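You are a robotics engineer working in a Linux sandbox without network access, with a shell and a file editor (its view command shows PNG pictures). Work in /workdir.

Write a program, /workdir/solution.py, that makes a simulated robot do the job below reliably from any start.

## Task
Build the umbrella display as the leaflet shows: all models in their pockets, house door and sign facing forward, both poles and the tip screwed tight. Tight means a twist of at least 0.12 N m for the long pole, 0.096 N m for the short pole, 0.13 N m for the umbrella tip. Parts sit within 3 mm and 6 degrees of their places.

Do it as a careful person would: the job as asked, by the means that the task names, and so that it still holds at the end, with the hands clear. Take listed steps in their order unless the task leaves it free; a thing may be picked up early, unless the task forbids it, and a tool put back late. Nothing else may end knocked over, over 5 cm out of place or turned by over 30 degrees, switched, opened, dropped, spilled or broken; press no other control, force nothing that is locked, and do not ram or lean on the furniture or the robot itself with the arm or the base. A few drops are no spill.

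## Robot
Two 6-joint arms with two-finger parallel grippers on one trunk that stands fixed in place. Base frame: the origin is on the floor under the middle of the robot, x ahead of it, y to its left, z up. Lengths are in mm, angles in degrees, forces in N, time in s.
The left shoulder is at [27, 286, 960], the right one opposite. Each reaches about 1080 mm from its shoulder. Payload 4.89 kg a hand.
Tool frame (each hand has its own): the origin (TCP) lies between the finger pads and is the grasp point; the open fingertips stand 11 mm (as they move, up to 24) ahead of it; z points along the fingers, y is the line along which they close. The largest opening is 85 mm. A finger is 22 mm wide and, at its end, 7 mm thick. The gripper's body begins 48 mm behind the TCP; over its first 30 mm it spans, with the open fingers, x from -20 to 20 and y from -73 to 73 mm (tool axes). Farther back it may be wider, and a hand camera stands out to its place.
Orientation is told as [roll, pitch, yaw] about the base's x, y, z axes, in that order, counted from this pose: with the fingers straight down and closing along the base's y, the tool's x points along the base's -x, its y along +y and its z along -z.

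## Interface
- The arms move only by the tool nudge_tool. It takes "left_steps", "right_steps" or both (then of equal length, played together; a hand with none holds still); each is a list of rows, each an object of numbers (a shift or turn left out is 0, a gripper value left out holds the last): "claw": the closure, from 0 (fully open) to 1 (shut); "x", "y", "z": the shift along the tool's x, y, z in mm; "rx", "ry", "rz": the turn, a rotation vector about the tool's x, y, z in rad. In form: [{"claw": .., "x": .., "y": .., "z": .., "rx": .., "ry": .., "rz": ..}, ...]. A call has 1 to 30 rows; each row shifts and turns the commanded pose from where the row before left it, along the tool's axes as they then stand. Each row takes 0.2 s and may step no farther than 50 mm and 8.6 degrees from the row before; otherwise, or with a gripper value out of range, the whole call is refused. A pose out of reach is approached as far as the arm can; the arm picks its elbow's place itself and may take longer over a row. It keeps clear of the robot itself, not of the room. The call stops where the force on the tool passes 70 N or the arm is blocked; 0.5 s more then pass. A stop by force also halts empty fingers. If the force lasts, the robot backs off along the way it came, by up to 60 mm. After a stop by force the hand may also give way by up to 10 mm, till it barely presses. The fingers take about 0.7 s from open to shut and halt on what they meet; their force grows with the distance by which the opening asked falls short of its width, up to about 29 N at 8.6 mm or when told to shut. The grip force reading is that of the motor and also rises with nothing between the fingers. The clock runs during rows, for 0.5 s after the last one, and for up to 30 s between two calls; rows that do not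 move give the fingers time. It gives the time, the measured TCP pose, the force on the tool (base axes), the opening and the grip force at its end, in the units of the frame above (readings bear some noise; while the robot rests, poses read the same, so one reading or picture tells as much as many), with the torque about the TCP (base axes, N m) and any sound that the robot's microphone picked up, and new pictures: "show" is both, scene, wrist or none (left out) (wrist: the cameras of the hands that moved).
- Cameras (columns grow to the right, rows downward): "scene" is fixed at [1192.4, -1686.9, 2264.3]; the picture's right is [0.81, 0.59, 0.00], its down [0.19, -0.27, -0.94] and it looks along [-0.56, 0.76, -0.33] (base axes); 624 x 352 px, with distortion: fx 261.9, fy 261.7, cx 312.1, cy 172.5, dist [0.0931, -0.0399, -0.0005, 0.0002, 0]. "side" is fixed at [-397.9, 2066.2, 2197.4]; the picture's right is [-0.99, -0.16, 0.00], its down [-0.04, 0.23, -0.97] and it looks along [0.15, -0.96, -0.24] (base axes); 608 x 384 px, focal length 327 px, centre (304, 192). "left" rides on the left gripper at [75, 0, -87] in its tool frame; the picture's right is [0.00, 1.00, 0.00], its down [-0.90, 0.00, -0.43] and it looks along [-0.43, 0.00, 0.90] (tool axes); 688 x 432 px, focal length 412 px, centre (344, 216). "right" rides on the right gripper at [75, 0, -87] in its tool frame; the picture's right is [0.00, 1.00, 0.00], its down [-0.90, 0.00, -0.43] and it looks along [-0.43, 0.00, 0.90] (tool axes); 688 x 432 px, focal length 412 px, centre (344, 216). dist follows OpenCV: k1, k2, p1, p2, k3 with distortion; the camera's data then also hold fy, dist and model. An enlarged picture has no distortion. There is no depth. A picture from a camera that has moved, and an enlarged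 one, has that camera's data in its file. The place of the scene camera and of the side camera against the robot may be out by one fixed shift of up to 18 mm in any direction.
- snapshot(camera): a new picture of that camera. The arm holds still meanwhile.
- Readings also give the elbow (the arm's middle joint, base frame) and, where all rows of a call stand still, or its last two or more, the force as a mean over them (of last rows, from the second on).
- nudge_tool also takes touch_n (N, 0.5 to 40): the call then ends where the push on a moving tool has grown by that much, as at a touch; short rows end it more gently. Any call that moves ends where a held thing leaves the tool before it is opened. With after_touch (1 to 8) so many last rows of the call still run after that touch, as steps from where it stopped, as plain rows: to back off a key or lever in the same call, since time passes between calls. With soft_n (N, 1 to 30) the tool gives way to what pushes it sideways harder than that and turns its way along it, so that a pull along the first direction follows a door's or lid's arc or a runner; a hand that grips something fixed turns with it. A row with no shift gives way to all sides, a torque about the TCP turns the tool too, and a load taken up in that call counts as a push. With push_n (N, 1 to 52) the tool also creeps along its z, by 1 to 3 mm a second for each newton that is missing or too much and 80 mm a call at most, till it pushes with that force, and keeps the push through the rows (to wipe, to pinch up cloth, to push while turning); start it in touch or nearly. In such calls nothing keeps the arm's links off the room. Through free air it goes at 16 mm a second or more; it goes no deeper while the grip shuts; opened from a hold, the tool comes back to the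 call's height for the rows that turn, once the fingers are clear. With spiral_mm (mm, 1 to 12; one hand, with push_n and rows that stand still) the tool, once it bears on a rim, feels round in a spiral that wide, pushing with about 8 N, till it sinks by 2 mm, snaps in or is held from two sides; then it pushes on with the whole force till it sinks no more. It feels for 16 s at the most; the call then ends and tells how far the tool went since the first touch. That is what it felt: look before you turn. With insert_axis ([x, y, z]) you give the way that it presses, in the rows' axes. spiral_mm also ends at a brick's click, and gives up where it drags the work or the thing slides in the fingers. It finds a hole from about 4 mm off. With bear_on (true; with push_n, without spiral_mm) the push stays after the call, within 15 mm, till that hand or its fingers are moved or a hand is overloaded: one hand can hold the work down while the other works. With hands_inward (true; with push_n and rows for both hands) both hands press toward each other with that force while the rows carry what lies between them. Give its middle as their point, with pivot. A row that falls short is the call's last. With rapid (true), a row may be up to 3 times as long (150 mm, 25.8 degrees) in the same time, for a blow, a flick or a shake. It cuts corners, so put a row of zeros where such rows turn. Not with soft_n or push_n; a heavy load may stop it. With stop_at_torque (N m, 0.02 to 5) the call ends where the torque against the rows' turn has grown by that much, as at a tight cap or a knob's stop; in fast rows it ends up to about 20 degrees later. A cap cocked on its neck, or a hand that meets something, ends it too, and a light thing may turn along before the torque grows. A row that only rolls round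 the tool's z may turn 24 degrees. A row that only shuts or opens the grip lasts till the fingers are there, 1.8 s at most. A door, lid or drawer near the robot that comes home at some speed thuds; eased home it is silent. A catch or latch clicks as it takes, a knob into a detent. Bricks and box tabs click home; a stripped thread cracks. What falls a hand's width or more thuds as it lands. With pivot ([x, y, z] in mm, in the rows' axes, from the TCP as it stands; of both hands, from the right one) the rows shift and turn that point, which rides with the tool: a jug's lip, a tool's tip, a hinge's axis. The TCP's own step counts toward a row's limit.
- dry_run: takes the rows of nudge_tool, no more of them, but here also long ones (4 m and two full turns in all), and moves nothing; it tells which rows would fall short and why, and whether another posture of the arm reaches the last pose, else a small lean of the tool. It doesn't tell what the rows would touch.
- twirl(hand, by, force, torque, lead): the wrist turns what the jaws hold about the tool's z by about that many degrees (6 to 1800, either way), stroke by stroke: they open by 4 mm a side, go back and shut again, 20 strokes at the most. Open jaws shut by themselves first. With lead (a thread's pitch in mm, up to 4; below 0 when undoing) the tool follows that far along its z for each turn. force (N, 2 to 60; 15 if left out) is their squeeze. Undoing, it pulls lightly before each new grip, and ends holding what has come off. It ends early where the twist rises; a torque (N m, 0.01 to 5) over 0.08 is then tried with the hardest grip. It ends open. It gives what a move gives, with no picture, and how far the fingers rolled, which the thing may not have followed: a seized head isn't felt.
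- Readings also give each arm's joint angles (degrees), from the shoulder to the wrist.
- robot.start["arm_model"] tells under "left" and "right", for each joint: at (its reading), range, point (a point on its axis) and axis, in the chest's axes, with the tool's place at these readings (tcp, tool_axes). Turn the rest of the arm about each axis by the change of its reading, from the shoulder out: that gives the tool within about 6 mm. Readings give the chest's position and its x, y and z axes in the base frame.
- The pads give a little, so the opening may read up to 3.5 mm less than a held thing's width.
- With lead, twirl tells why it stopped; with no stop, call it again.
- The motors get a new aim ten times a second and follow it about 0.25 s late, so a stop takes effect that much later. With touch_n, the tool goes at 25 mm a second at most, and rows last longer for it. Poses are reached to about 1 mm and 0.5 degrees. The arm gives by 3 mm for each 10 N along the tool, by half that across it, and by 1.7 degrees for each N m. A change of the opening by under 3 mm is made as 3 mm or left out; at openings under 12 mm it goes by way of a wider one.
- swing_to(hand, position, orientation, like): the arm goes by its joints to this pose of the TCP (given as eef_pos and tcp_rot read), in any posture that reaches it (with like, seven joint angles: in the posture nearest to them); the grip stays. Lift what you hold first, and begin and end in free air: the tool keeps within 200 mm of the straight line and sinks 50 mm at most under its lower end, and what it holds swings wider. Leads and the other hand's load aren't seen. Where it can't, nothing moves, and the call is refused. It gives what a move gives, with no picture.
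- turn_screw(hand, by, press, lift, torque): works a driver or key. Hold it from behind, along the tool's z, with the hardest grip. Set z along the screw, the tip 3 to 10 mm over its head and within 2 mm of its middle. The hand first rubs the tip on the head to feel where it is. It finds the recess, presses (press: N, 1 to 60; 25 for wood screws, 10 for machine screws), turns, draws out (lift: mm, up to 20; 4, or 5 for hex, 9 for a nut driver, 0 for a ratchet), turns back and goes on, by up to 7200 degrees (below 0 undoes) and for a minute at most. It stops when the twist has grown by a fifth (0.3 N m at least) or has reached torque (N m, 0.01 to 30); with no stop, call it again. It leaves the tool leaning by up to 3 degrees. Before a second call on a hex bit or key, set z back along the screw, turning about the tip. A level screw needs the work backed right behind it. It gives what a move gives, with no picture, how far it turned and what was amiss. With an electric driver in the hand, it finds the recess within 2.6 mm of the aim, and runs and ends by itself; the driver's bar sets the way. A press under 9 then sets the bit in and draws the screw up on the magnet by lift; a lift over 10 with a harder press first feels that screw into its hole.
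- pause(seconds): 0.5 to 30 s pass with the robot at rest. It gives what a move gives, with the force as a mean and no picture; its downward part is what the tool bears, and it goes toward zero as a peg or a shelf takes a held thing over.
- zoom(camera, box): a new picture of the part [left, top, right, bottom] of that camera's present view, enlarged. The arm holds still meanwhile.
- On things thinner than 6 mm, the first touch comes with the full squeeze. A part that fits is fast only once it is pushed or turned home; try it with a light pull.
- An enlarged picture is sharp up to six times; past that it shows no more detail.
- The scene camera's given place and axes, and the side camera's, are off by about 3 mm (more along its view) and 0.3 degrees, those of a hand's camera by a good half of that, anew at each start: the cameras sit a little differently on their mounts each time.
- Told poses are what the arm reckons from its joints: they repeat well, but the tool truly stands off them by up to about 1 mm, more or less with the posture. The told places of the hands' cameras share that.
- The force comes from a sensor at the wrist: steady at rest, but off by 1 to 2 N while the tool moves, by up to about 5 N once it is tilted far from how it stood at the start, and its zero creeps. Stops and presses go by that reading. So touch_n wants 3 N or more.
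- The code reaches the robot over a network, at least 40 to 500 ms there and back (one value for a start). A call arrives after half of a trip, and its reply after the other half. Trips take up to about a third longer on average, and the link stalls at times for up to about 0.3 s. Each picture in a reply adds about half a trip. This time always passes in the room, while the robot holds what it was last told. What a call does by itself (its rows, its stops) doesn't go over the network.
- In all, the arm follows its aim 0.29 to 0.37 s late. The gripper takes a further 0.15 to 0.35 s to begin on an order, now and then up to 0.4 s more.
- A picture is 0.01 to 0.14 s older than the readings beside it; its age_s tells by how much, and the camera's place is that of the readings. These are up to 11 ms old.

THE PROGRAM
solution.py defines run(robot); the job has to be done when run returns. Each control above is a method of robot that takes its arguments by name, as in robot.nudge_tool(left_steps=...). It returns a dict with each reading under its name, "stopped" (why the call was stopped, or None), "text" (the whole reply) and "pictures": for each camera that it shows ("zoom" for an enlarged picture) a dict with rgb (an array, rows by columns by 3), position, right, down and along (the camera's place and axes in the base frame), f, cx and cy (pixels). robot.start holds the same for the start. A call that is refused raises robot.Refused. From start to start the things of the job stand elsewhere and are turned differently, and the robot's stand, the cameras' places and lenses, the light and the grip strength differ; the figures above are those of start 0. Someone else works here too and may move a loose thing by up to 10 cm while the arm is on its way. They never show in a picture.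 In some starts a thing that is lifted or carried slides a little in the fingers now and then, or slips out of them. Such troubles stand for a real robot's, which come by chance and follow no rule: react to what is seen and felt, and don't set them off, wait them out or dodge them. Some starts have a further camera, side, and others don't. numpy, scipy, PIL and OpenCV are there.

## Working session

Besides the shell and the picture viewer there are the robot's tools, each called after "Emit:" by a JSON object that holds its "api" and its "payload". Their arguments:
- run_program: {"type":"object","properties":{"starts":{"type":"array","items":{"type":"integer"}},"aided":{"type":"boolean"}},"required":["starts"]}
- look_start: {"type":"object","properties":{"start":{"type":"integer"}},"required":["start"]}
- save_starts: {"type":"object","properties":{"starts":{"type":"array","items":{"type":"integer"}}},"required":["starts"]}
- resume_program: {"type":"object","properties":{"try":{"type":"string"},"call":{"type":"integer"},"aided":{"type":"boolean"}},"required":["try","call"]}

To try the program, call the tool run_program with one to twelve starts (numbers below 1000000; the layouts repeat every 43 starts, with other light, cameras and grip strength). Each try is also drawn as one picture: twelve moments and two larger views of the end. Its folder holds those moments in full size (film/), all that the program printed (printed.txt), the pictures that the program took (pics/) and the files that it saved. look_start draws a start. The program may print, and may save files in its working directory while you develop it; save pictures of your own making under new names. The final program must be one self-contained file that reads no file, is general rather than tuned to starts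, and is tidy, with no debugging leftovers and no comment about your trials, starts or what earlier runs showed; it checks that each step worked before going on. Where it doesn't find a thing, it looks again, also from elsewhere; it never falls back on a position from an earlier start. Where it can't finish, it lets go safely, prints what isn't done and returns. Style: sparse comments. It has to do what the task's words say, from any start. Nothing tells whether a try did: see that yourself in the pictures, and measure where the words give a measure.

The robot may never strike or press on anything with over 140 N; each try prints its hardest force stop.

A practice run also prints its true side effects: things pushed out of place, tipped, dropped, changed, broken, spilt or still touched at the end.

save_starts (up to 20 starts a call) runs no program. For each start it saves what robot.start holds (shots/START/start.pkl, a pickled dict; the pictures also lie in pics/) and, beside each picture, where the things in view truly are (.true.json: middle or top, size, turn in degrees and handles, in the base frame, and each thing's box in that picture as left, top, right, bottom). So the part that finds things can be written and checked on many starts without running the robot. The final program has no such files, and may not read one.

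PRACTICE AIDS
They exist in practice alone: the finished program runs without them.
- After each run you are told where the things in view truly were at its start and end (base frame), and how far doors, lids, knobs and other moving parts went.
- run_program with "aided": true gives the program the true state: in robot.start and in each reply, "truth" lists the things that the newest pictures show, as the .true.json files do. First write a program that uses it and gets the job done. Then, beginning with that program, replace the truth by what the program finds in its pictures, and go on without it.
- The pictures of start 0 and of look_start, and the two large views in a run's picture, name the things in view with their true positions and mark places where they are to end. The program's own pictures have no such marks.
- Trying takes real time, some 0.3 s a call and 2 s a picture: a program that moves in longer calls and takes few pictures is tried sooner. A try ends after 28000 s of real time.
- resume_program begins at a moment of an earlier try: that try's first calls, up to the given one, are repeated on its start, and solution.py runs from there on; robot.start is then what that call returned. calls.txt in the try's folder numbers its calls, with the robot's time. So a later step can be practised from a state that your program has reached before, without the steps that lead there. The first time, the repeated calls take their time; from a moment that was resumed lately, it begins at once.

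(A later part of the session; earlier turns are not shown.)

```bash
cd /workdir; cat src/a_head.py src/b_things.py
```

```text
"""Builds the umbrella display. The left hand assembles; the right hand fetches what lies out of its reach."""
import math
import re
from collections import namedtuple
from functools import cached_property, lru_cache
from itertools import product, takewhile

import cv2
import numpy as np
from numpy.lib.stride_tricks import sliding_window_view
from scipy.spatial import ConvexHull
from scipy.spatial.transform import Rotation

UP = np.array([0.0, 0.0, 1.0])
TABLE = 740.0


class Trouble(Exception):
    """A step did not work and has to be tried afresh."""


class BaseLost(Trouble):
    pass


class Stuck(Trouble):
    """Trying afresh is unlikely to help."""


# ---------------------------------------------------------------- poses

def pose(p=(0, 0, 0), rot=None):
    T = np.eye(4)
    T[:3, 3] = p
    if rot is not None:
        T[:3, :3] = rot
    return T


def shift(x=0.0, y=0.0, z=0.0):
    return pose((x, y, z))


def turn(axis, degrees):
    c, s = math.cos(math.radians(degrees)), math.sin(math.radians(degrees))
    i, j = {'x': (1, 2), 'y': (2, 0), 'z': (0, 1)}[axis]
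    T = np.eye(4)
    T[i, i], T[i, j], T[j, i], T[j, j] = c, -s, s, c
    return T


def twist(v):
    return pose(v[:3], Rotation.from_rotvec(v[3:]).as_matrix())


def untwist(T):
    return np.r_[T[:3, 3], Rotation.from_matrix(T[:3, :3]).as_rotvec()]


def inv(T):
    return pose(-T[:3, :3].T @ T[:3, 3], T[:3, :3].T)


def apply(T, points):
    return np.asarray(points, float) @ T[:3, :3].T + T[:3, 3]


def norm(v):
    return np.linalg.norm(v, axis=-1)


def angle(A, B):
    return math.degrees(math.acos(np.clip(((A[:3, :3] * B[:3, :3]).sum() - 1) / 2, -1, 1)))


def gap(A, B):
    return float(norm(A[:3, 3] - B[:3, 3]))


def heading(T):
    return math.degrees(math.atan2(T[1, 0], T[0, 0]))


def lean_of(T):
    """Degrees between the z axis of T and the upright line."""
    return math.degrees(math.acos(min(abs(T[2, 2]), 1)))


def between(A, B, step, swing=7.5):
    """Poses on the straight way from A (left out) to B."""
    v = untwist(inv(A) @ B)
    n = max(1, math.ceil(max(norm(v[:3]) / step, math.degrees(norm(v[3:])) / swing)))
    return [A @ twist(v * i / n) for i in range(1, n + 1)]


DOWN = turn('y', 180)


# ---------------------------------------------------------------- the kit

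Grip = namedtuple('Grip', 'axis point width depths cost', defaults=[0])  # axis None: round about z
X, Y, Z = range(3)
BASE_TOP, POCKET_FLOOR, STUD_Y, PEG_STEP, PITCH, THREAD_RUN = 20, 15, 20, 52, 1.25, 5


class Thing:
    """key: the paint by which it is sought. seat: its place on the base. period: the turn about z after which it
    looks the same (0: round). entry: how far it sinks into its pocket or over its stud. falls: other ways it can lie.
    torque: the twist to ask for on its thread. lead: degrees by which a later step drags it round.
    two_faced: only its paint tells front from back. pegged: it comes standing on the pole board."""

    def __init__(self, name, key, solids, seat=None, period=360, entry=0, grips=(), falls=(), torque=0, lead=0,
                 two_faced=False, pegged=False):
        self.name, self.key, self.model = name, PAINT_NAMES.index(key), Model(*solids)
        self.seat, self.period, self.entry, self.grips = seat, period, entry, grips
        self.torque, self.lead, self.two_faced, self.pegged = torque, lead, two_faced, pegged
        self.paints = sorted({s.paint for s in solids})
        self.stacked = seat is not None and seat[2, 3] >= BASE_TOP
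        self.wide = self.model.radius > 80
        self.rests = [np.eye(4)] + [self.on_table(R) for R in falls]
        # A squat thing that is let go in one of these tilted poses drops upright.
        squat = abs(solids[0].corners[:, :2]).max(0).min() > 0.8 * self.model.centre[2]
        self.rocks = [self.on_table(turn(axis, a)) for axis in 'xy' for a in (28, -28) if squat and falls]
        # Propped up by its neighbours, it may lie at any tilt.
        self.props = [shift(z=lift) @ self.on_table(turn('y', tilt) @ turn('z', spin))
                      for lift, tilt in product((0,) if period else (0, 25), range(0, 181, 20))
                      for spin in np.linspace(0, period, 1 + int(period / 22 * math.sin(math.radians(tilt))), False)]
        self.anchor = max((s for s in solids if s.paint == self.key), key=lambda s: s.radius).centre
        self.skin = np.vstack([s.skin(8) for s in solids])
        self.pose, self.fixed, self.tight = None, False, False

    def on_table(self, R):
        return shift(z=-apply(R, self.model.corners)[:, 2].min()) @ R

    def flipped(self, T):
        """T with the thing's ends changed round."""
        return T @ pose(self.anchor) @ turn('x', 180) @ pose(-self.anchor)

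    def headings(self, T, step):
        period = self.period if abs(T[2, 2]) > 0.99 else 360
        return range(0, period or 1, step)


def pocket(x, y):
    return box('teal', x, y, (19.9, 20.03))


def bore(radius, foot, top, sides=16):
    return lathe('black', [(radius, foot), (radius, top)], sides)


def either_way(axis, degrees):
    return [turn(axis, degrees), turn(axis, -degrees)]


def pole_grips(height, depth, length):
    return [Grip(None, (0, 0, height), 16, (depth, 5, 2, 0)),
            Grip(None, (0, 0, 0.6 * height), 16, (5, 2, 0), 4), Grip(None, (0, 0, 9), 16, (5, 2, 0), 6),
            Grip(Z, (0, 0, length / 2), length, (4, 2), 9)]


def make_base():
    return Thing('base', 'green', [
        box('teal', 100, 85, (0, 19.95)), box('green', (-100, 28.3), (-6.9, 85), (19.9, 20)),
        box('sky', (28.3, 100), (-6.9, 85), (19.9, 20)), box('grey', 100, (-47.6, -6.9), (19.9, 20)),
        pocket((-77, -31.1), (11, 52.7)), pocket((37.3, 67.2), (-0.1, 67.6)), pocket(36.9, (-42.1, -9.6)),
        pocket(55.6, (-77.1, -62)), stud(BASE_TOP, 39.2, (0, STUD_Y))])


def make_board():
    pegs = [lathe('wood', [(3.6, 10), (3.6, 19)], 12, (x, 0)) for x in (-PEG_STEP, 0, PEG_STEP)]
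    return Thing('pole board', 'wood', [box('wood', 75, 24.8, (0, 10)), *pegs], period=180)


def make_models():
    house = [box('green', 22.1, 20.1, (1.2, 8)), box('white', 18, 15, (8, 32.1)),
             mirrored('red', Y, [(-19.9, 17, 32.1), (19.9, 17, 32.1), (0, 17, 46.9)]),
             box('teal', 4.1, (-15.3, -14), (8, 23.9)),
             *[box('sky', x, (-15.3, -14), (17.5, 26)) for x in ((7.5, 14.6), (-14.6, -7.5))]]
    hull = [(x, y, z) for x, y in ((0, -30.4), (11.8, -5.6), (10.6, 27.9)) for z in (8, 19.3)]
    boat = [box('sky', 14, 33.1, (1.1, 8)), mirrored('orange', X, hull),
            box('white', 7.6, (-3.7, 15.9), (19.3, 30)), box('black', 7.9, (-4, 8), (23.6, 27.6))]
    sign = [box('teal', 55.3, 7.1, (1.1, 40)), box('white', 53.5, (-7.2, -6), (7.4, 38.4))]
    body = [(x, 12.7, z) for x, z in ((-34, 11.3), (33.8, 11.3), (-34, 21.3), (33.8, 18.9), (15.7, 22))]
    car = [box('grey', 36.2, 15.1, (1.2, 8)), mirrored('blue', Y, body),
           mirrored('blue', Y, [(-24.3, 12.1, 20), (15.5, 12.1, 20), (-17.2, 11.6, 30.9), (6.1, 11.6, 30.9)]),
           mirrored('black', Y, [(12.8, 10, 23.3), (7.6, 10, 29.3), (5, 10, 26)]),
           mirrored('black', Y, [(-22.3, 10, 23.3), (-18.4, 10, 29.3), (-16, 10, 26)])]
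    return [
        Thing('house', 'red', house, shift(-54, 31.9, POCKET_FLOOR), entry=5, two_faced=True,
              grips=[Grip(Y, (0, 0, 36), 34, (12, 7)), Grip(X, (0, 0, 32), 40, (12, 7), 2)],
              falls=either_way('y', 95) + either_way('x', 97) + either_way('y', 143)),
        Thing('boat', 'orange', boat, shift(52.3, 33.8, POCKET_FLOOR), entry=5,
              grips=[Grip(X, (0, 6, 26), 16, (4, 1)), Grip(X, (0, 2, 16), 23.5, (5, 2), 1),
                     Grip(Y, (0, 0, 6), 66, (3, 0), 6)],
              falls=either_way('y', 104) + [turn('x', 180)]),
        Thing('sign', 'teal', sign, shift(0, -69.7, POCKET_FLOOR), entry=5, two_faced=True,
              grips=[Grip(Y, (0, 0, 28), 14, (12, 7)), Grip(Y, (25, 0, 25), 14, (10,), 3),
                     Grip(Y, (-25, 0, 25), 14, (10,), 3), Grip(Z, (0, 0, 20), 40, (4, 0), 6)],
              falls=either_way('x', 90) + either_way('y', 90) + [turn('x', 180)]),
        Thing('car', 'blue', car, shift(0, -25.9, POCKET_FLOOR), entry=5,
              grips=[Grip(Y, (-1, 0, 18), 26, (7, 3)), Grip(X, (0, 0, 6), 72, (3, 0), 6)],
              falls=either_way('x', 99) + [turn('x', 180)])]


def make_umbrella():
    ring = [lathe('brass', [(15.1, 0), (15.1, 10)], 32), bore(4.5, 9, 10.03), bore(4.5, -0.03, 1)]
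    long_pole = [lathe('teal', [(8, 0), (8, 70)]), stud(70, 79), bore(4, -0.03, 1, 12)]
    short_pole = [lathe('white', [(8.1, 0), (8.1, 50)]), stud(50, 77), bore(4, -0.03, 1, 12)]
    dome = [(82.9, 1), (65.2, 21.2), (40.4, 36.6), (13.3, 42.2)]
    panels = [lathe('white', [(r, z + 0.2) for r, z in dome], 8, span=(a, a + 45)) for a in (45, 225)]
    canopy = [lathe('teal', dome, 8), *panels, lathe('teal', [(13, 39), (13, 57)]), bore(4.4, 50, 57.03)]
    tip = [lathe('brass', [(8.8, 0), (8.8, 12.1), (3.9, 18.1)]), lathe('brass', [(3.9, 18.1), (2.9, 30)], 16),
           bore(4, -0.03, 1, 12)]
    rolled = [turn('y', 90)]
    return [
        Thing('foot ring', 'brass', ring, shift(0, STUD_Y, BASE_TOP), period=0, entry=19, falls=rolled,
              grips=[Grip(None, (0, 0, 5), 30, (2.5, 0))]),
        Thing('long pole', 'teal', long_pole, shift(0, STUD_Y, 30), period=0, entry=4, falls=rolled, torque=0.26,
              grips=pole_grips(58, 12, 79), pegged=True),
        Thing('short pole', 'white', short_pole, shift(0, STUD_Y, 100), period=0, entry=4, falls=rolled, torque=0.26,
              grips=pole_grips(41, 10, 77), pegged=True),
        Thing('canopy', 'teal', canopy, shift(0, STUD_Y, 111.2), period=180, entry=27, lead=2,
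              grips=[Grip(None, (0, 0, 51), 26, (5.5, 2))]),
        Thing('tip', 'brass', tip, shift(0, STUD_Y, 168), period=0, entry=4, falls=rolled, torque=0.2,
              grips=[Grip(None, (0, 0, 7), 17.6, (4.5, 2, 0, -2.5)), Grip(None, (0, 0, 29), 8, (4,), 9),
                     Grip(Z, (0, 0, 15), 30, (4, 2), 9)])]


def make_surroundings():
    """The room that the leaning leaflet takes, from its front edge back, and the next station, from the base."""
    leaflet = mirrored('white', X, [(225, -1.5, 0), (225, 122, 270), (225, 150, 270), (225, 200, 0)])
    station = [box('white', (-800, -455), y, (0, height)) for y, height in (((-330, 150), 75), ((150, 400), 280))]
    return Thing('leaflet', 'white', [leaflet]), Thing('next station', 'white', station)
```

```bash
cd /workdir; cat src/c_world.py
```

```text
# ---------------------------------------------------------------- finding things

GOOD = 0.45  # agreement at which a thing counts as seen
RESTING, LEANING = (6, 6, 0.8, 0.5, 0.5, 12), (6, 6, 5, 12, 12, 12)


def patches(thing, view, others):
    """Masks of what nothing known accounts for: the thing's main paint, and any of its paints over other things."""
    grid = np.dstack(np.meshgrid(np.arange(1.5, view.size[0], 4), np.arange(1.5, view.size[1], 4)))
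    _, paint, owner = (a.reshape(grid.shape[:2]) for a in view.cast(grid.reshape(-1, 2), others))
    cell = view.index(grid)
    unsure = (paint == WHITE) | (owner == len(others))
    its_own = view.paints[thing.paints].max(0)[cell] > 0.5
    covered = its_own & (paint >= 0) & ~unsure & (view.paints[(paint, *cell)] < 0.3)
    covered = cv2.morphologyEx(covered.astype(np.uint8), cv2.MORPH_OPEN, np.ones((3, 3)))
    taken = cv2.dilate((unsure | (paint == thing.key)).astype(np.uint8), np.ones((2, 2)))
    covered, taken = (cv2.resize(m, view.size, interpolation=cv2.INTER_NEAREST) > 0 for m in (covered, taken))
    keyed = (view.paints[thing.key] > 0.5) & ~taken
    if thing.key == WHITE:
        grey = np.clip(view.colour[..., 2] * 110, 0, 255).astype(np.uint8)
        keyed &= grey > 1.12 * cv2.medianBlur(grey, 71)
    return keyed, keyed | covered


def blobs(thing, view, masks):
    """Middles of the patches in the masks that are about as large as the thing."""
    found = {}
    for mask in masks:
        mask = cv2.morphologyEx(mask.astype(np.uint8), cv2.MORPH_OPEN, np.ones((3, 3)))
        _, _, stats, middles = cv2.connectedComponentsWithStats(mask)
        for area, middle in zip(stats[1:, 4], middles[1:]):
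            spot = view.on_level(middle, TABLE + 15)
            share = area / (thing.model.radius * view.scale(spot)) ** 2
            if 0.07 < share < 12 and 150 < spot[0] < 1100 and abs(spot[1]) < 800:
                found[tuple(middle)] = min(share, 1)
    return [np.array(middle) for middle in sorted(found, key=found.get, reverse=True)[:8 * len(masks)]]


def support(points, scene):
    """The level of the table, the pole board or the base at these points."""
    level = np.full(np.shape(points)[:-1], TABLE)
    for model, T in scene:
        slab = model.solids[0].corners
        if len(slab) == 8 and slab[:, 2].max() <= BASE_TOP and slab[:, 0].max() > 70:
            over = np.all(abs(apply(inv(T), points)[..., :2]) < slab[:, :2].max(0) - 3, axis=-1)
            level[over] = TABLE + round(slab[:, 2].max())
    return level[()]


def guesses(thing, view, middle, others, rests, cells=30, slack=5):
    """Scored poses of the thing round a patch, by sliding its silhouettes over the picture."""
    levels = {TABLE} | {support(view.on_level(middle, TABLE + z), others) for z in (15, 30, 45)}
    step = 2.4 * norm(thing.model.corners - thing.anchor).max() * view.scale(view.on_level(middle, TABLE + 25)) / cells
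    n = cells + 2 * slack
    grid = middle + (np.dstack(np.meshgrid(np.arange(n), np.arange(n))) - (n - 1) / 2) * step
    known = view.inside(grid) & (view.cast(grid.reshape(-1, 2), [])[2] < 0).reshape(n, n)
    paints, cell = thing.paints, view.index(grid)
    fresh = 0.4 + 0.6 * view.unexplained(grid.reshape(-1, 2), others).reshape(n, n)
    layers = np.where(known, [view.paints[p][cell] * fresh for p in paints] + [view.contrast[cell]], 0.25)
    windows = sliding_window_view(layers.astype(np.float32), (cells, cells), (1, 2)).transpose(1, 2, 0, 3, 4)
    windows = windows.reshape((2 * slack + 1) ** 2, -1)
    rays = view.rays(grid[slack:-slack, slack:-slack].reshape(-1, 2))
    scored = []
    for level, rest in product(levels, rests):
        for yaw in thing.headings(rest, 15):
            T = turn('z', yaw) @ rest
            anchor = apply(T, thing.anchor)
            T = pose(view.on_level(middle, level + anchor[2]) - anchor) @ T
            paint = cast(view.lens[:3, 3], rays, [(thing.model, T)])[1].reshape(cells, cells)
            own = np.array([paint == p for p in paints], np.float32)
            roots = np.sqrt(own.sum((1, 2)))
            body = (paint >= 0).astype(np.uint8)
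            rim = cv2.dilate(body, np.ones((3, 3))) - body
            weights = own / (np.maximum(roots, 1) * max(roots.sum(), 1))[:, None, None]
            weights[paints.index(thing.key)] -= 0.6 * rim / max(rim.sum(), 1) * (thing.key != WHITE)
            edge = body - cv2.erode(body, np.ones((3, 3))) + rim
            score = windows @ np.r_[weights.ravel(), 0.5 * edge.ravel() / max(edge.sum(), 1)].astype(np.float32)
            offset = np.array(divmod(score.argmax(), 2 * slack + 1))[::-1] - slack
            T = pose(view.on_level(middle + offset * step, level + anchor[2]) - apply(T, thing.anchor)) @ T
            scored.append((score.max() - 0.15 * (support(apply(T, thing.model.centre), others) != level), T))
    return scored


def facing(thing, T, views, others):
    """Square millimetres of picture that speak for T rather than T turned half round, less those against."""
    vote = 0
    for view in views:
        pixels, step = window(view, thing.model, T, 90)
        pixels = pixels[view.inside(pixels)]
        _, a, first = view.cast(pixels, [(thing.model, T)] + others)
        _, b, second = view.cast(pixels, [(thing.model, T @ turn('z', 180))] + others)
        differ = (first == 0) & (second == 0) & (a != b)
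        cells = view.index(pixels[differ])
        like = view.paints[(a[differ], *cells)].astype(float) - view.paints[(b[differ], *cells)]
        vote += like.sum() * (step / view.scale(T[:3, 3])) ** 2
    return vote


def levelled(thing, T):
    """T with a slight lean from a resting pose taken out."""
    up = T[:3, :3] @ max((R[2, :3] for R in thing.rests), key=lambda v: v @ T[2, :3])
    if not thing.period and abs(T[2, 2]) < 0.5:
        up = UP - T[:3, 2] * T[2, 2]
    if up[2] < math.cos(math.radians(3)):
        return T
    centre = pose(apply(T, thing.model.centre))
    return centre @ twist(np.r_[0, 0, 0, np.cross(up, UP)]) @ inv(centre) @ T


def refine(thing, T, views, others, spread=RESTING):
    """The pose near T that fits best, and its agreement."""
    centre = apply(T, thing.model.centre)
    views = [v for v in views if v.inside(v.project(centre), -thing.model.radius * v.scale(centre) / 2)]
    if not views:
        return 0, T
    start = levelled(thing, T)
    reaches = (14, 8, 4, 2, 1, 0.6) if thing.model.radius > 100 else (6, 3, 1.5, 0.8, 0.6)
    T = align(views, [(thing.model, start)], others, pose(centre), spread, reaches) @ start
    if not thing.period:
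        T = T @ turn('z', -heading(inv(start) @ T))
    if thing.two_faced and facing(thing, T, views, others) < -5:
        T = T @ turn('z', 180)
    score, shown = agreement(views, thing.model, T, others)
    corners = apply(T, thing.model.corners)
    if (support(corners, others) - corners[:, 2]).max() > 7.5:
        return 0, T
    on_top = 1.2 + (corners[:, 2].min() - TABLE) / 10
    return score * np.minimum([shown / 0.5, on_top, 0.3 + 3.5 * novelty(views, thing.model, T, others)], 1).prod(), T


def search(thing, views, others, hints=(), rests=(np.eye(4),), spread=RESTING):
    """The best agreement and pose of the thing anywhere in the views, lying in one of these ways."""
    fallen = len(rests) > 1
    scored = [guess for view in views for middle in blobs(thing, view, patches(thing, view, others)[:1 + fallen])
              for guess in guesses(thing, view, middle, others, rests)]
    tries = []
    for _, T in sorted(scored, key=lambda g: -g[0]):
        if len(tries) < (10 if fallen else 6) and all(gap(T, U) > 12 or angle(T, U) > 25 for U in tries):
            tries.append(T)
    return best_of(*(refine(thing, T, views, others, spread) for T in [*hints, *tries]))


def best_of(*finds):
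    return max(finds, key=lambda find: find[0], default=(0, None))


def table_points(views, points, scene):
    """For each view: where it shows these points of the table top, and whether nothing known hides them."""
    for view in views:
        pixels = view.project(points)
        free = view.inside(pixels, 2)
        free[free] = view.cast(pixels[free], scene)[2] < 0
        yield view, pixels, free


def find_leaflet(views, base, scene):
    """The leaflet's front edge is the long straight line on the table behind the base."""
    xs, ys = np.arange(-400, 401, 8), np.arange(70, 330)
    points = apply(base, np.dstack([*np.meshgrid(xs, ys), np.zeros((len(ys), len(xs)))]))
    total, count = np.zeros((2, len(ys) - 2, len(xs)), np.float32)
    for view, pixels, free in table_points(views, points, scene):
        grey = np.log(cv2.remap(view.colour.mean(2), pixels.astype(np.float32), None, cv2.INTER_LINEAR) + 0.05)
        free = cv2.erode(free.astype(np.uint8), np.ones((9, 3)))[1:-1]
        total += np.clip(grey[2:] - grey[:-2], -0.1, 0.1) * free
        count += free
    slope, lines = total / (count + 0.5), []
    for yaw in np.arange(-20, 20.1, 0.5):
        shear = np.array([[1, 0, 0], [8 * math.tan(math.radians(yaw)), 1, -400 * math.tan(math.radians(yaw))]])
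        sheared = cv2.warpAffine(slope, shear, slope.shape[::-1], flags=cv2.INTER_LINEAR | cv2.WARP_INVERSE_MAP)
        strength = abs(cv2.blur(sheared, (53, 1)))[55:200, 30:-30]
        lines.append((strength.max(), yaw, strength))
    top, yaw, strength = max(lines, key=lambda line: line[0])
    row = np.flatnonzero(strength.max(1) > 0.6 * top)[0]
    x = xs[30 + strength.max(0).argmax()]
    return base @ shift(x, ys[56 + row] + x * math.tan(math.radians(yaw))) @ turn('z', yaw)


# ---------------------------------------------------------------- free room

MAP_ORIGIN, MAP_SIZE = np.array([100, -850]), np.array([1200, 1800])
MARGINS = (1, 2, 4, 7, 12, 25, 60)
CLUTTER_HEIGHT = 75


def map_cells(points):
    return tuple(np.clip(points[:, :2] - MAP_ORIGIN + 0.5, 0, MAP_SIZE - 1).astype(int).T)


def find_clutter(views, scene):
    """Cells of the map where every view shows something coloured that is not part of the kit."""
    grid = np.dstack(np.meshgrid(*[np.arange(2.5, n, 5) for n in MAP_SIZE], indexing='ij')) + MAP_ORIGIN
    votes = np.zeros((2, *grid.shape[:2]))
    coloured = [PAINT_NAMES.index(p) for p in ('wood', 'red', 'orange', 'blue', 'black')]
    for view, pixels, free in table_points(views, np.dstack([grid, np.full(grid.shape[:2], TABLE)]), scene):
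        free = cv2.erode(free.astype(np.uint8), np.ones((3, 3)))
        votes += [free * (view.paints[coloured].max(0)[view.index(pixels)] > 0.4), free]
    mask = cv2.morphologyEx((votes[0] > 0.6 * votes[1]).astype(np.uint8), cv2.MORPH_OPEN, np.ones((4, 4)))
    return cv2.resize(mask, MAP_SIZE[::-1], interpolation=cv2.INTER_NEAREST) > 0


class Room:
    """Heights of everything on the table, widened by each of the margins."""

    def __init__(self, scene, clutter):
        height = np.where(clutter, TABLE + CLUTTER_HEIGHT, TABLE).astype(np.float32)
        for model, T in scene:
            corners = apply(T, model.corners)[:, :2] - MAP_ORIGIN
            low, high = (np.clip(c, 0, MAP_SIZE - 1).astype(int) for c in (corners.min(0), corners.max(0) + 2))
            cells = np.mgrid[low[0]:high[0], low[1]:high[1]].reshape(2, -1)
            eye = np.r_[T[:2, 3], 1e5]
            rays = np.column_stack([cells.T + MAP_ORIGIN, np.full(cells.shape[1], T[2, 3])]) - eye
            rays /= norm(rays)[:, None]
            top = eye[2] + rays[:, 2] * cast(eye, rays, [(model, T)])[0]
            height[tuple(cells)] = np.maximum(height[tuple(cells)], top)
        self.heights = {}
        for before, margin in zip((0, *MARGINS), MARGINS):
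            shape = cv2.MORPH_ELLIPSE if margin < 20 else cv2.MORPH_RECT
            height = cv2.dilate(height, cv2.getStructuringElement(shape, (2 * (margin - before) + 1,) * 2))
            self.heights[margin] = height

    def above(self, points, margin, headroom):
        return bool((points[:, 2] > self.heights[margin][map_cells(points)] + headroom).all())

    def clearance(self, points, headroom=1.4):
        """The widest margin, up to 12, that the points keep on a vertical way in and out; 0 if none."""
        return max(takewhile(lambda margin: self.above(points, margin, headroom), MARGINS[:5]), default=0)
```

```bash
cd /workdir; cat runs/044_start209/printed.txt; cat runs/044_start209/calls.txt | sed -n 300,420p | cut -c1-170; ls runs/044_start209/pics/*.png | sed 's/.*\///' | tr '\n' ' '
```

```text
short pole: no hand can take the short pole
short pole: no hand can take the short pole
short pole: stopped in row 27 (right hand): the arm was blocked (upper arm on something outside); the commanded pose is now the measured one
short pole: the short pole has moved
short pole: the short pole has moved
short pole: no hand can take the short pole
Not done: short pole, canopy, tip
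300 724.8 s nudge_tool
301 729.6 s nudge_tool
302 730.1 s snapshot
303 731.9 s nudge_tool
304 735.3 s nudge_tool
305 736.8 s nudge_tool
306 738.3 s nudge_tool
307 740.2 s nudge_tool
308 805.9 s twirl
309 852.9 s twirl
310 854.5 s nudge_tool
311 856.8 s nudge_tool
312 859.1 s nudge_tool
313 861.2 s nudge_tool
314 861.7 s snapshot
315 866.9 s nudge_tool
316 867.5 s snapshot
317 875.7 s nudge_tool
318 882.8 s nudge_tool
319 883.2 s snapshot
320 889.9 s nudge_tool
321 890.4 s snapshot
322 901.0 s nudge_tool
323 901.4 s snapshot
324 906.2 s nudge_tool
325 906.7 s snapshot
326 915.0 s nudge_tool
327 915.5 s snapshot
328 928.5 s nudge_tool
329 930.6 s nudge_tool
330 931.0 s snapshot
331 938.2 s nudge_tool
332 938.7 s snapshot
333 949.8 s nudge_tool
334 950.2 s snapshot
335 958.1 s nudge_tool
336 958.6 s snapshot
337 962.8 s nudge_tool
338 963.2 s snapshot
339 965.6 s nudge_tool
340 966.1 s snapshot
341 968.4 s nudge_tool
342 968.8 s snapshot
343 971.1 s nudge_tool
344 971.5 s snapshot
345 973.8 s nudge_tool
346 974.3 s snapshot
347 976.7 s nudge_tool
348 977.2 s snapshot
349 979.6 s nudge_tool
350 980.1 s snapshot
351 1012.0 s nudge_tool
352 1015.5 s nudge_tool
353 1015.9 s snapshot
354 1020.6 s nudge_tool
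355 1021.0 s snapshot
356 1030.7 s nudge_tool
357 1032.8 s nudge_tool
358 1039.1 s nudge_tool
359 1041.2 s nudge_tool
360 1041.7 s snapshot
361 1046.9 s nudge_tool
362 1047.4 s snapshot
363 1052.0 s nudge_tool
364 1052.5 s snapshot
365 1056.2 s nudge_tool
366 1056.6 s snapshot
367 1062.5 s nudge_tool
368 1067.5 s nudge_tool
369 1070.8 s nudge_tool
370 1074.1 s nudge_tool
371 1076.4 s nudge_tool
372 1081.9 s nudge_tool
373 1083.9 s nudge_tool
374 1084.4 s snapshot
375 1089.6 s nudge_tool
376 1090.0 s snapshot
377 1097.1 s nudge_tool
378 1099.0 s nudge_tool
379 1099.4 s snapshot
380 1103.6 s nudge_tool
381 1104.1 s snapshot
382 1113.2 s nudge_tool
383 1113.7 s snapshot
384 1117.9 s nudge_tool
385 1118.4 s snapshot
386 1124.1 s nudge_tool
387 1126.2 s nudge_tool
388 1126.7 s snapshot
389 1133.1 s nudge_tool
390 1133.5 s snapshot
391 1141.5 s nudge_tool
392 1142.0 s snapshot
393 1148.0 s nudge_tool
394 1148.4 s snapshot
395 1155.4 s nudge_tool
396 1162.7 s nudge_tool
397 1164.8 s nudge_tool
398 1168.3 s nudge_tool
399 1170.2 s nudge_tool
400 1170.6 s snapshot
401 1176.7 s nudge_tool
402 1177.2 s snapshot
403 1181.3 s nudge_tool
404 1181.8 s snapshot
405 1189.1 s nudge_tool
406 1189.5 s snapshot
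407 1197.9 s nudge_tool
408 1198.3 s snapshot
409 1205.3 s nudge_tool
410 1205.8 s snapshot
411 1216.1 s nudge_tool
412 1216.6 s snapshot
413 1224.0 s nudge_tool
414 1228.0 s nudge_tool
415 1228.5 s snapshot
416 1230.3 s nudge_tool
417 1233.1 s nudge_tool
418 1233.6 s snapshot
419 1236.2 s nudge_tool
420 1239.0 s nudge_tool
000_left.png 000_right.png 000_scene.png 000_side.png 002_left.png 005_right.png 007_left.png 010_right.png 012_left.png 015_right.png 017_left.png 020_right.png 025_left.png 027_left.png 030_left.png 033_left.png 035_left.png 038_left.png 040_left.png 045_left.png 049_left.png 053_left.png 059_left.png 063_left.png 067_left.png 083_left.png 086_left.png 088_left.png 091_left.png 095_left.png 098_left.png 101_left.png 105_left.png 108_left.png 122_left.png 124_left.png 127_left.png 129_left.png 134_right.png 136_right.png 139_right.png 141_right.png 143_right.png 145_right.png 148_right.png 150_right.png 154_right.png 157_right.png 166_right.png 170_right.png 173_right.png 181_right.png 190_right.png 204_left.png 206_left.png 209_left.png 211_left.png 217_right.png 220_right.png 223_right.png 226_right.png 229_right.png 239_left.png 242_left.png 244_left.png 246_left.png 249_left.png 252_left.png 255_left.png 258_left.png 261_left.png 269_left.png 272_left.png 274_left.png 277_right.png 279_left.png 281_right.png 283_left.png 285_right.png 287_left.png 289_right.png 292_left.png 294_right.png 296_left.png 298_right.png 300_left.png 302_right.png 305_left.png 308_left.png 311_left.png 314_left.png 322_left.png 326_left.png 329_left.png 341_left.png 343_left.png 347_left.png 361_left.png 363_left.png 366_left.png 368_left.png 371_left.png 373_left.png 375_left.png 378_left.png 380_left.png 383_left.png 385_left.png 387_right.png 389_left.png 391_right.png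 393_left.png 395_right.png 397_left.png 399_right.png 403_left.png 405_left.png 410_right.png 412_right.png 414_right.png 416_right.png 425_right.png 427_right.png 430_right.png 432_right.png 434_right.png 436_right.png 440_right.png 442_right.png 444_right.png 446_right.png 452_right.png 454_right.png 456_right.png 459_right.png 461_right.png 463_right.png 465_right.png 468_right.png 471_right.png 474_right.png 476_right.png 479_right.png 481_right.png 484_right.png 486_right.png 489_right.png 493_right.png 495_right.png 497_right.png 501_right.png 503_right.png 505_right.png 
```

```bash
cd /workdir; cat mont.py; cat runs/044_start209/pics/361_left.json; wc -l runs/044_start209/calls.txt; tail -5 runs/044_start209/calls.txt; grep -c snapshot runs/044_start209/calls.txt; ls runs/044_start209/pics/*.png | wc -l; ls runs/044_start209; P=runs/044_start209/pics; python mont.py /tmp/m1.png 4 0.5 $P/{341_left,343_left,347_left,361_left,363_left,366_left,368_left,371_left,373_left,375_left,378_left,380_left,383_left,385_left,387_right,389_left}.png
```

```text
import sys,cv2,numpy as np
def mont(files,out,cols=3,scale=1.0,labels=None):
    ims=[cv2.imread(f) if isinstance(f,str) else f for f in files]
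    h=max(i.shape[0] for i in ims); w=max(i.shape[1] for i in ims)
    rows=(len(ims)+cols-1)//cols
    M=np.zeros((rows*h,cols*w,3),np.uint8)
    for k,i in enumerate(ims):
        i=i.copy()
        lab=labels[k] if labels else (files[k] if isinstance(files[k],str) else str(k))
        cv2.putText(i,lab[-34:],(3,14),0,0.5,(0,255,255),1)
        M[k//cols*h:k//cols*h+i.shape[0],k%cols*w:k%cols*w+i.shape[1]]=i
    if scale!=1: M=cv2.resize(M,None,fx=scale,fy=scale,interpolation=cv2.INTER_AREA if scale<1 else cv2.INTER_CUBIC)
    cv2.imwrite(out,M)
if __name__=='__main__':
    mont(sys.argv[4:],sys.argv[1],int(sys.argv[2]),float(sys.argv[3]))
{"position": [613.6, -115.6, 1006.0], "right": [-0.1082, 0.9941, -0.0029], "down": [0.8964, 0.0988, 0.4319], "along": [0.4297, 0.0441, -0.9018], "f": 412.4, "cx": 344.0, "cy": 216.0, "age_s": 0.045}453 runs/044_start209/calls.txt
449 1346.9 s nudge_tool
450 1347.4 s snapshot
451 1355.4 s nudge_tool
452 1357.1 s nudge_tool
453 1363.1 s nudge_tool
149
153
calls.txt
film
film.png
pics
printed.txt
solution.py
```

View /tmp/m1.png

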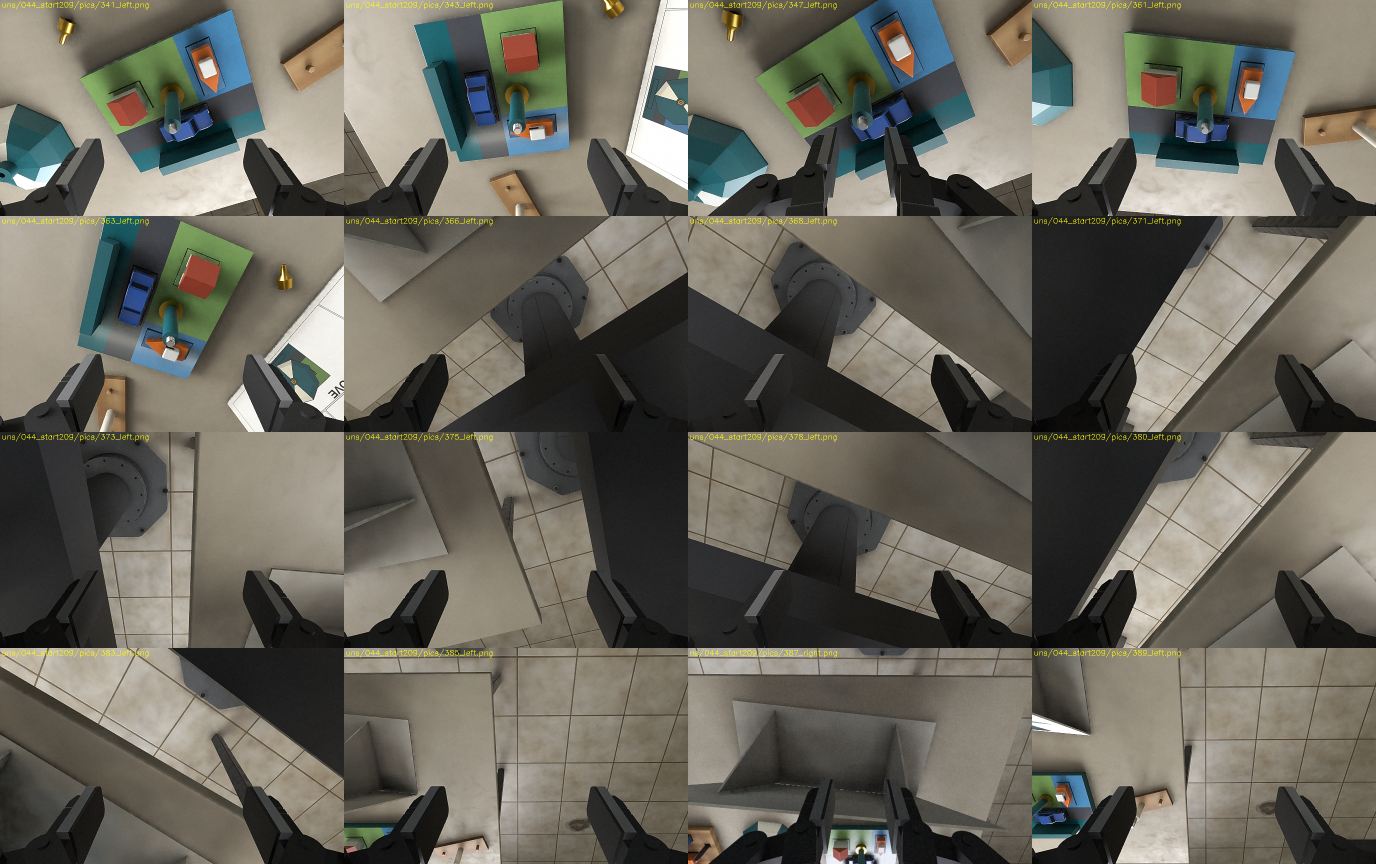

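```bash
cd /workdir; P=runs/044_start209/pics; python mont.py /tmp/m1.png 4 0.5 $P/{391_right,393_left,395_right,397_left,399_right,403_left,405_left,410_right,412_right,414_right,416_right,425_right,427_right,430_right,432_right,434_right}.png;  python mont.py /tmp/m2.png 5 0.4 $P/{436,440,442,444,446,452,454,456,459,461,463,465,468,471,474,476,479,481,484,486,489,493,497,501,505}_right.png
```

```text
(no output)
```

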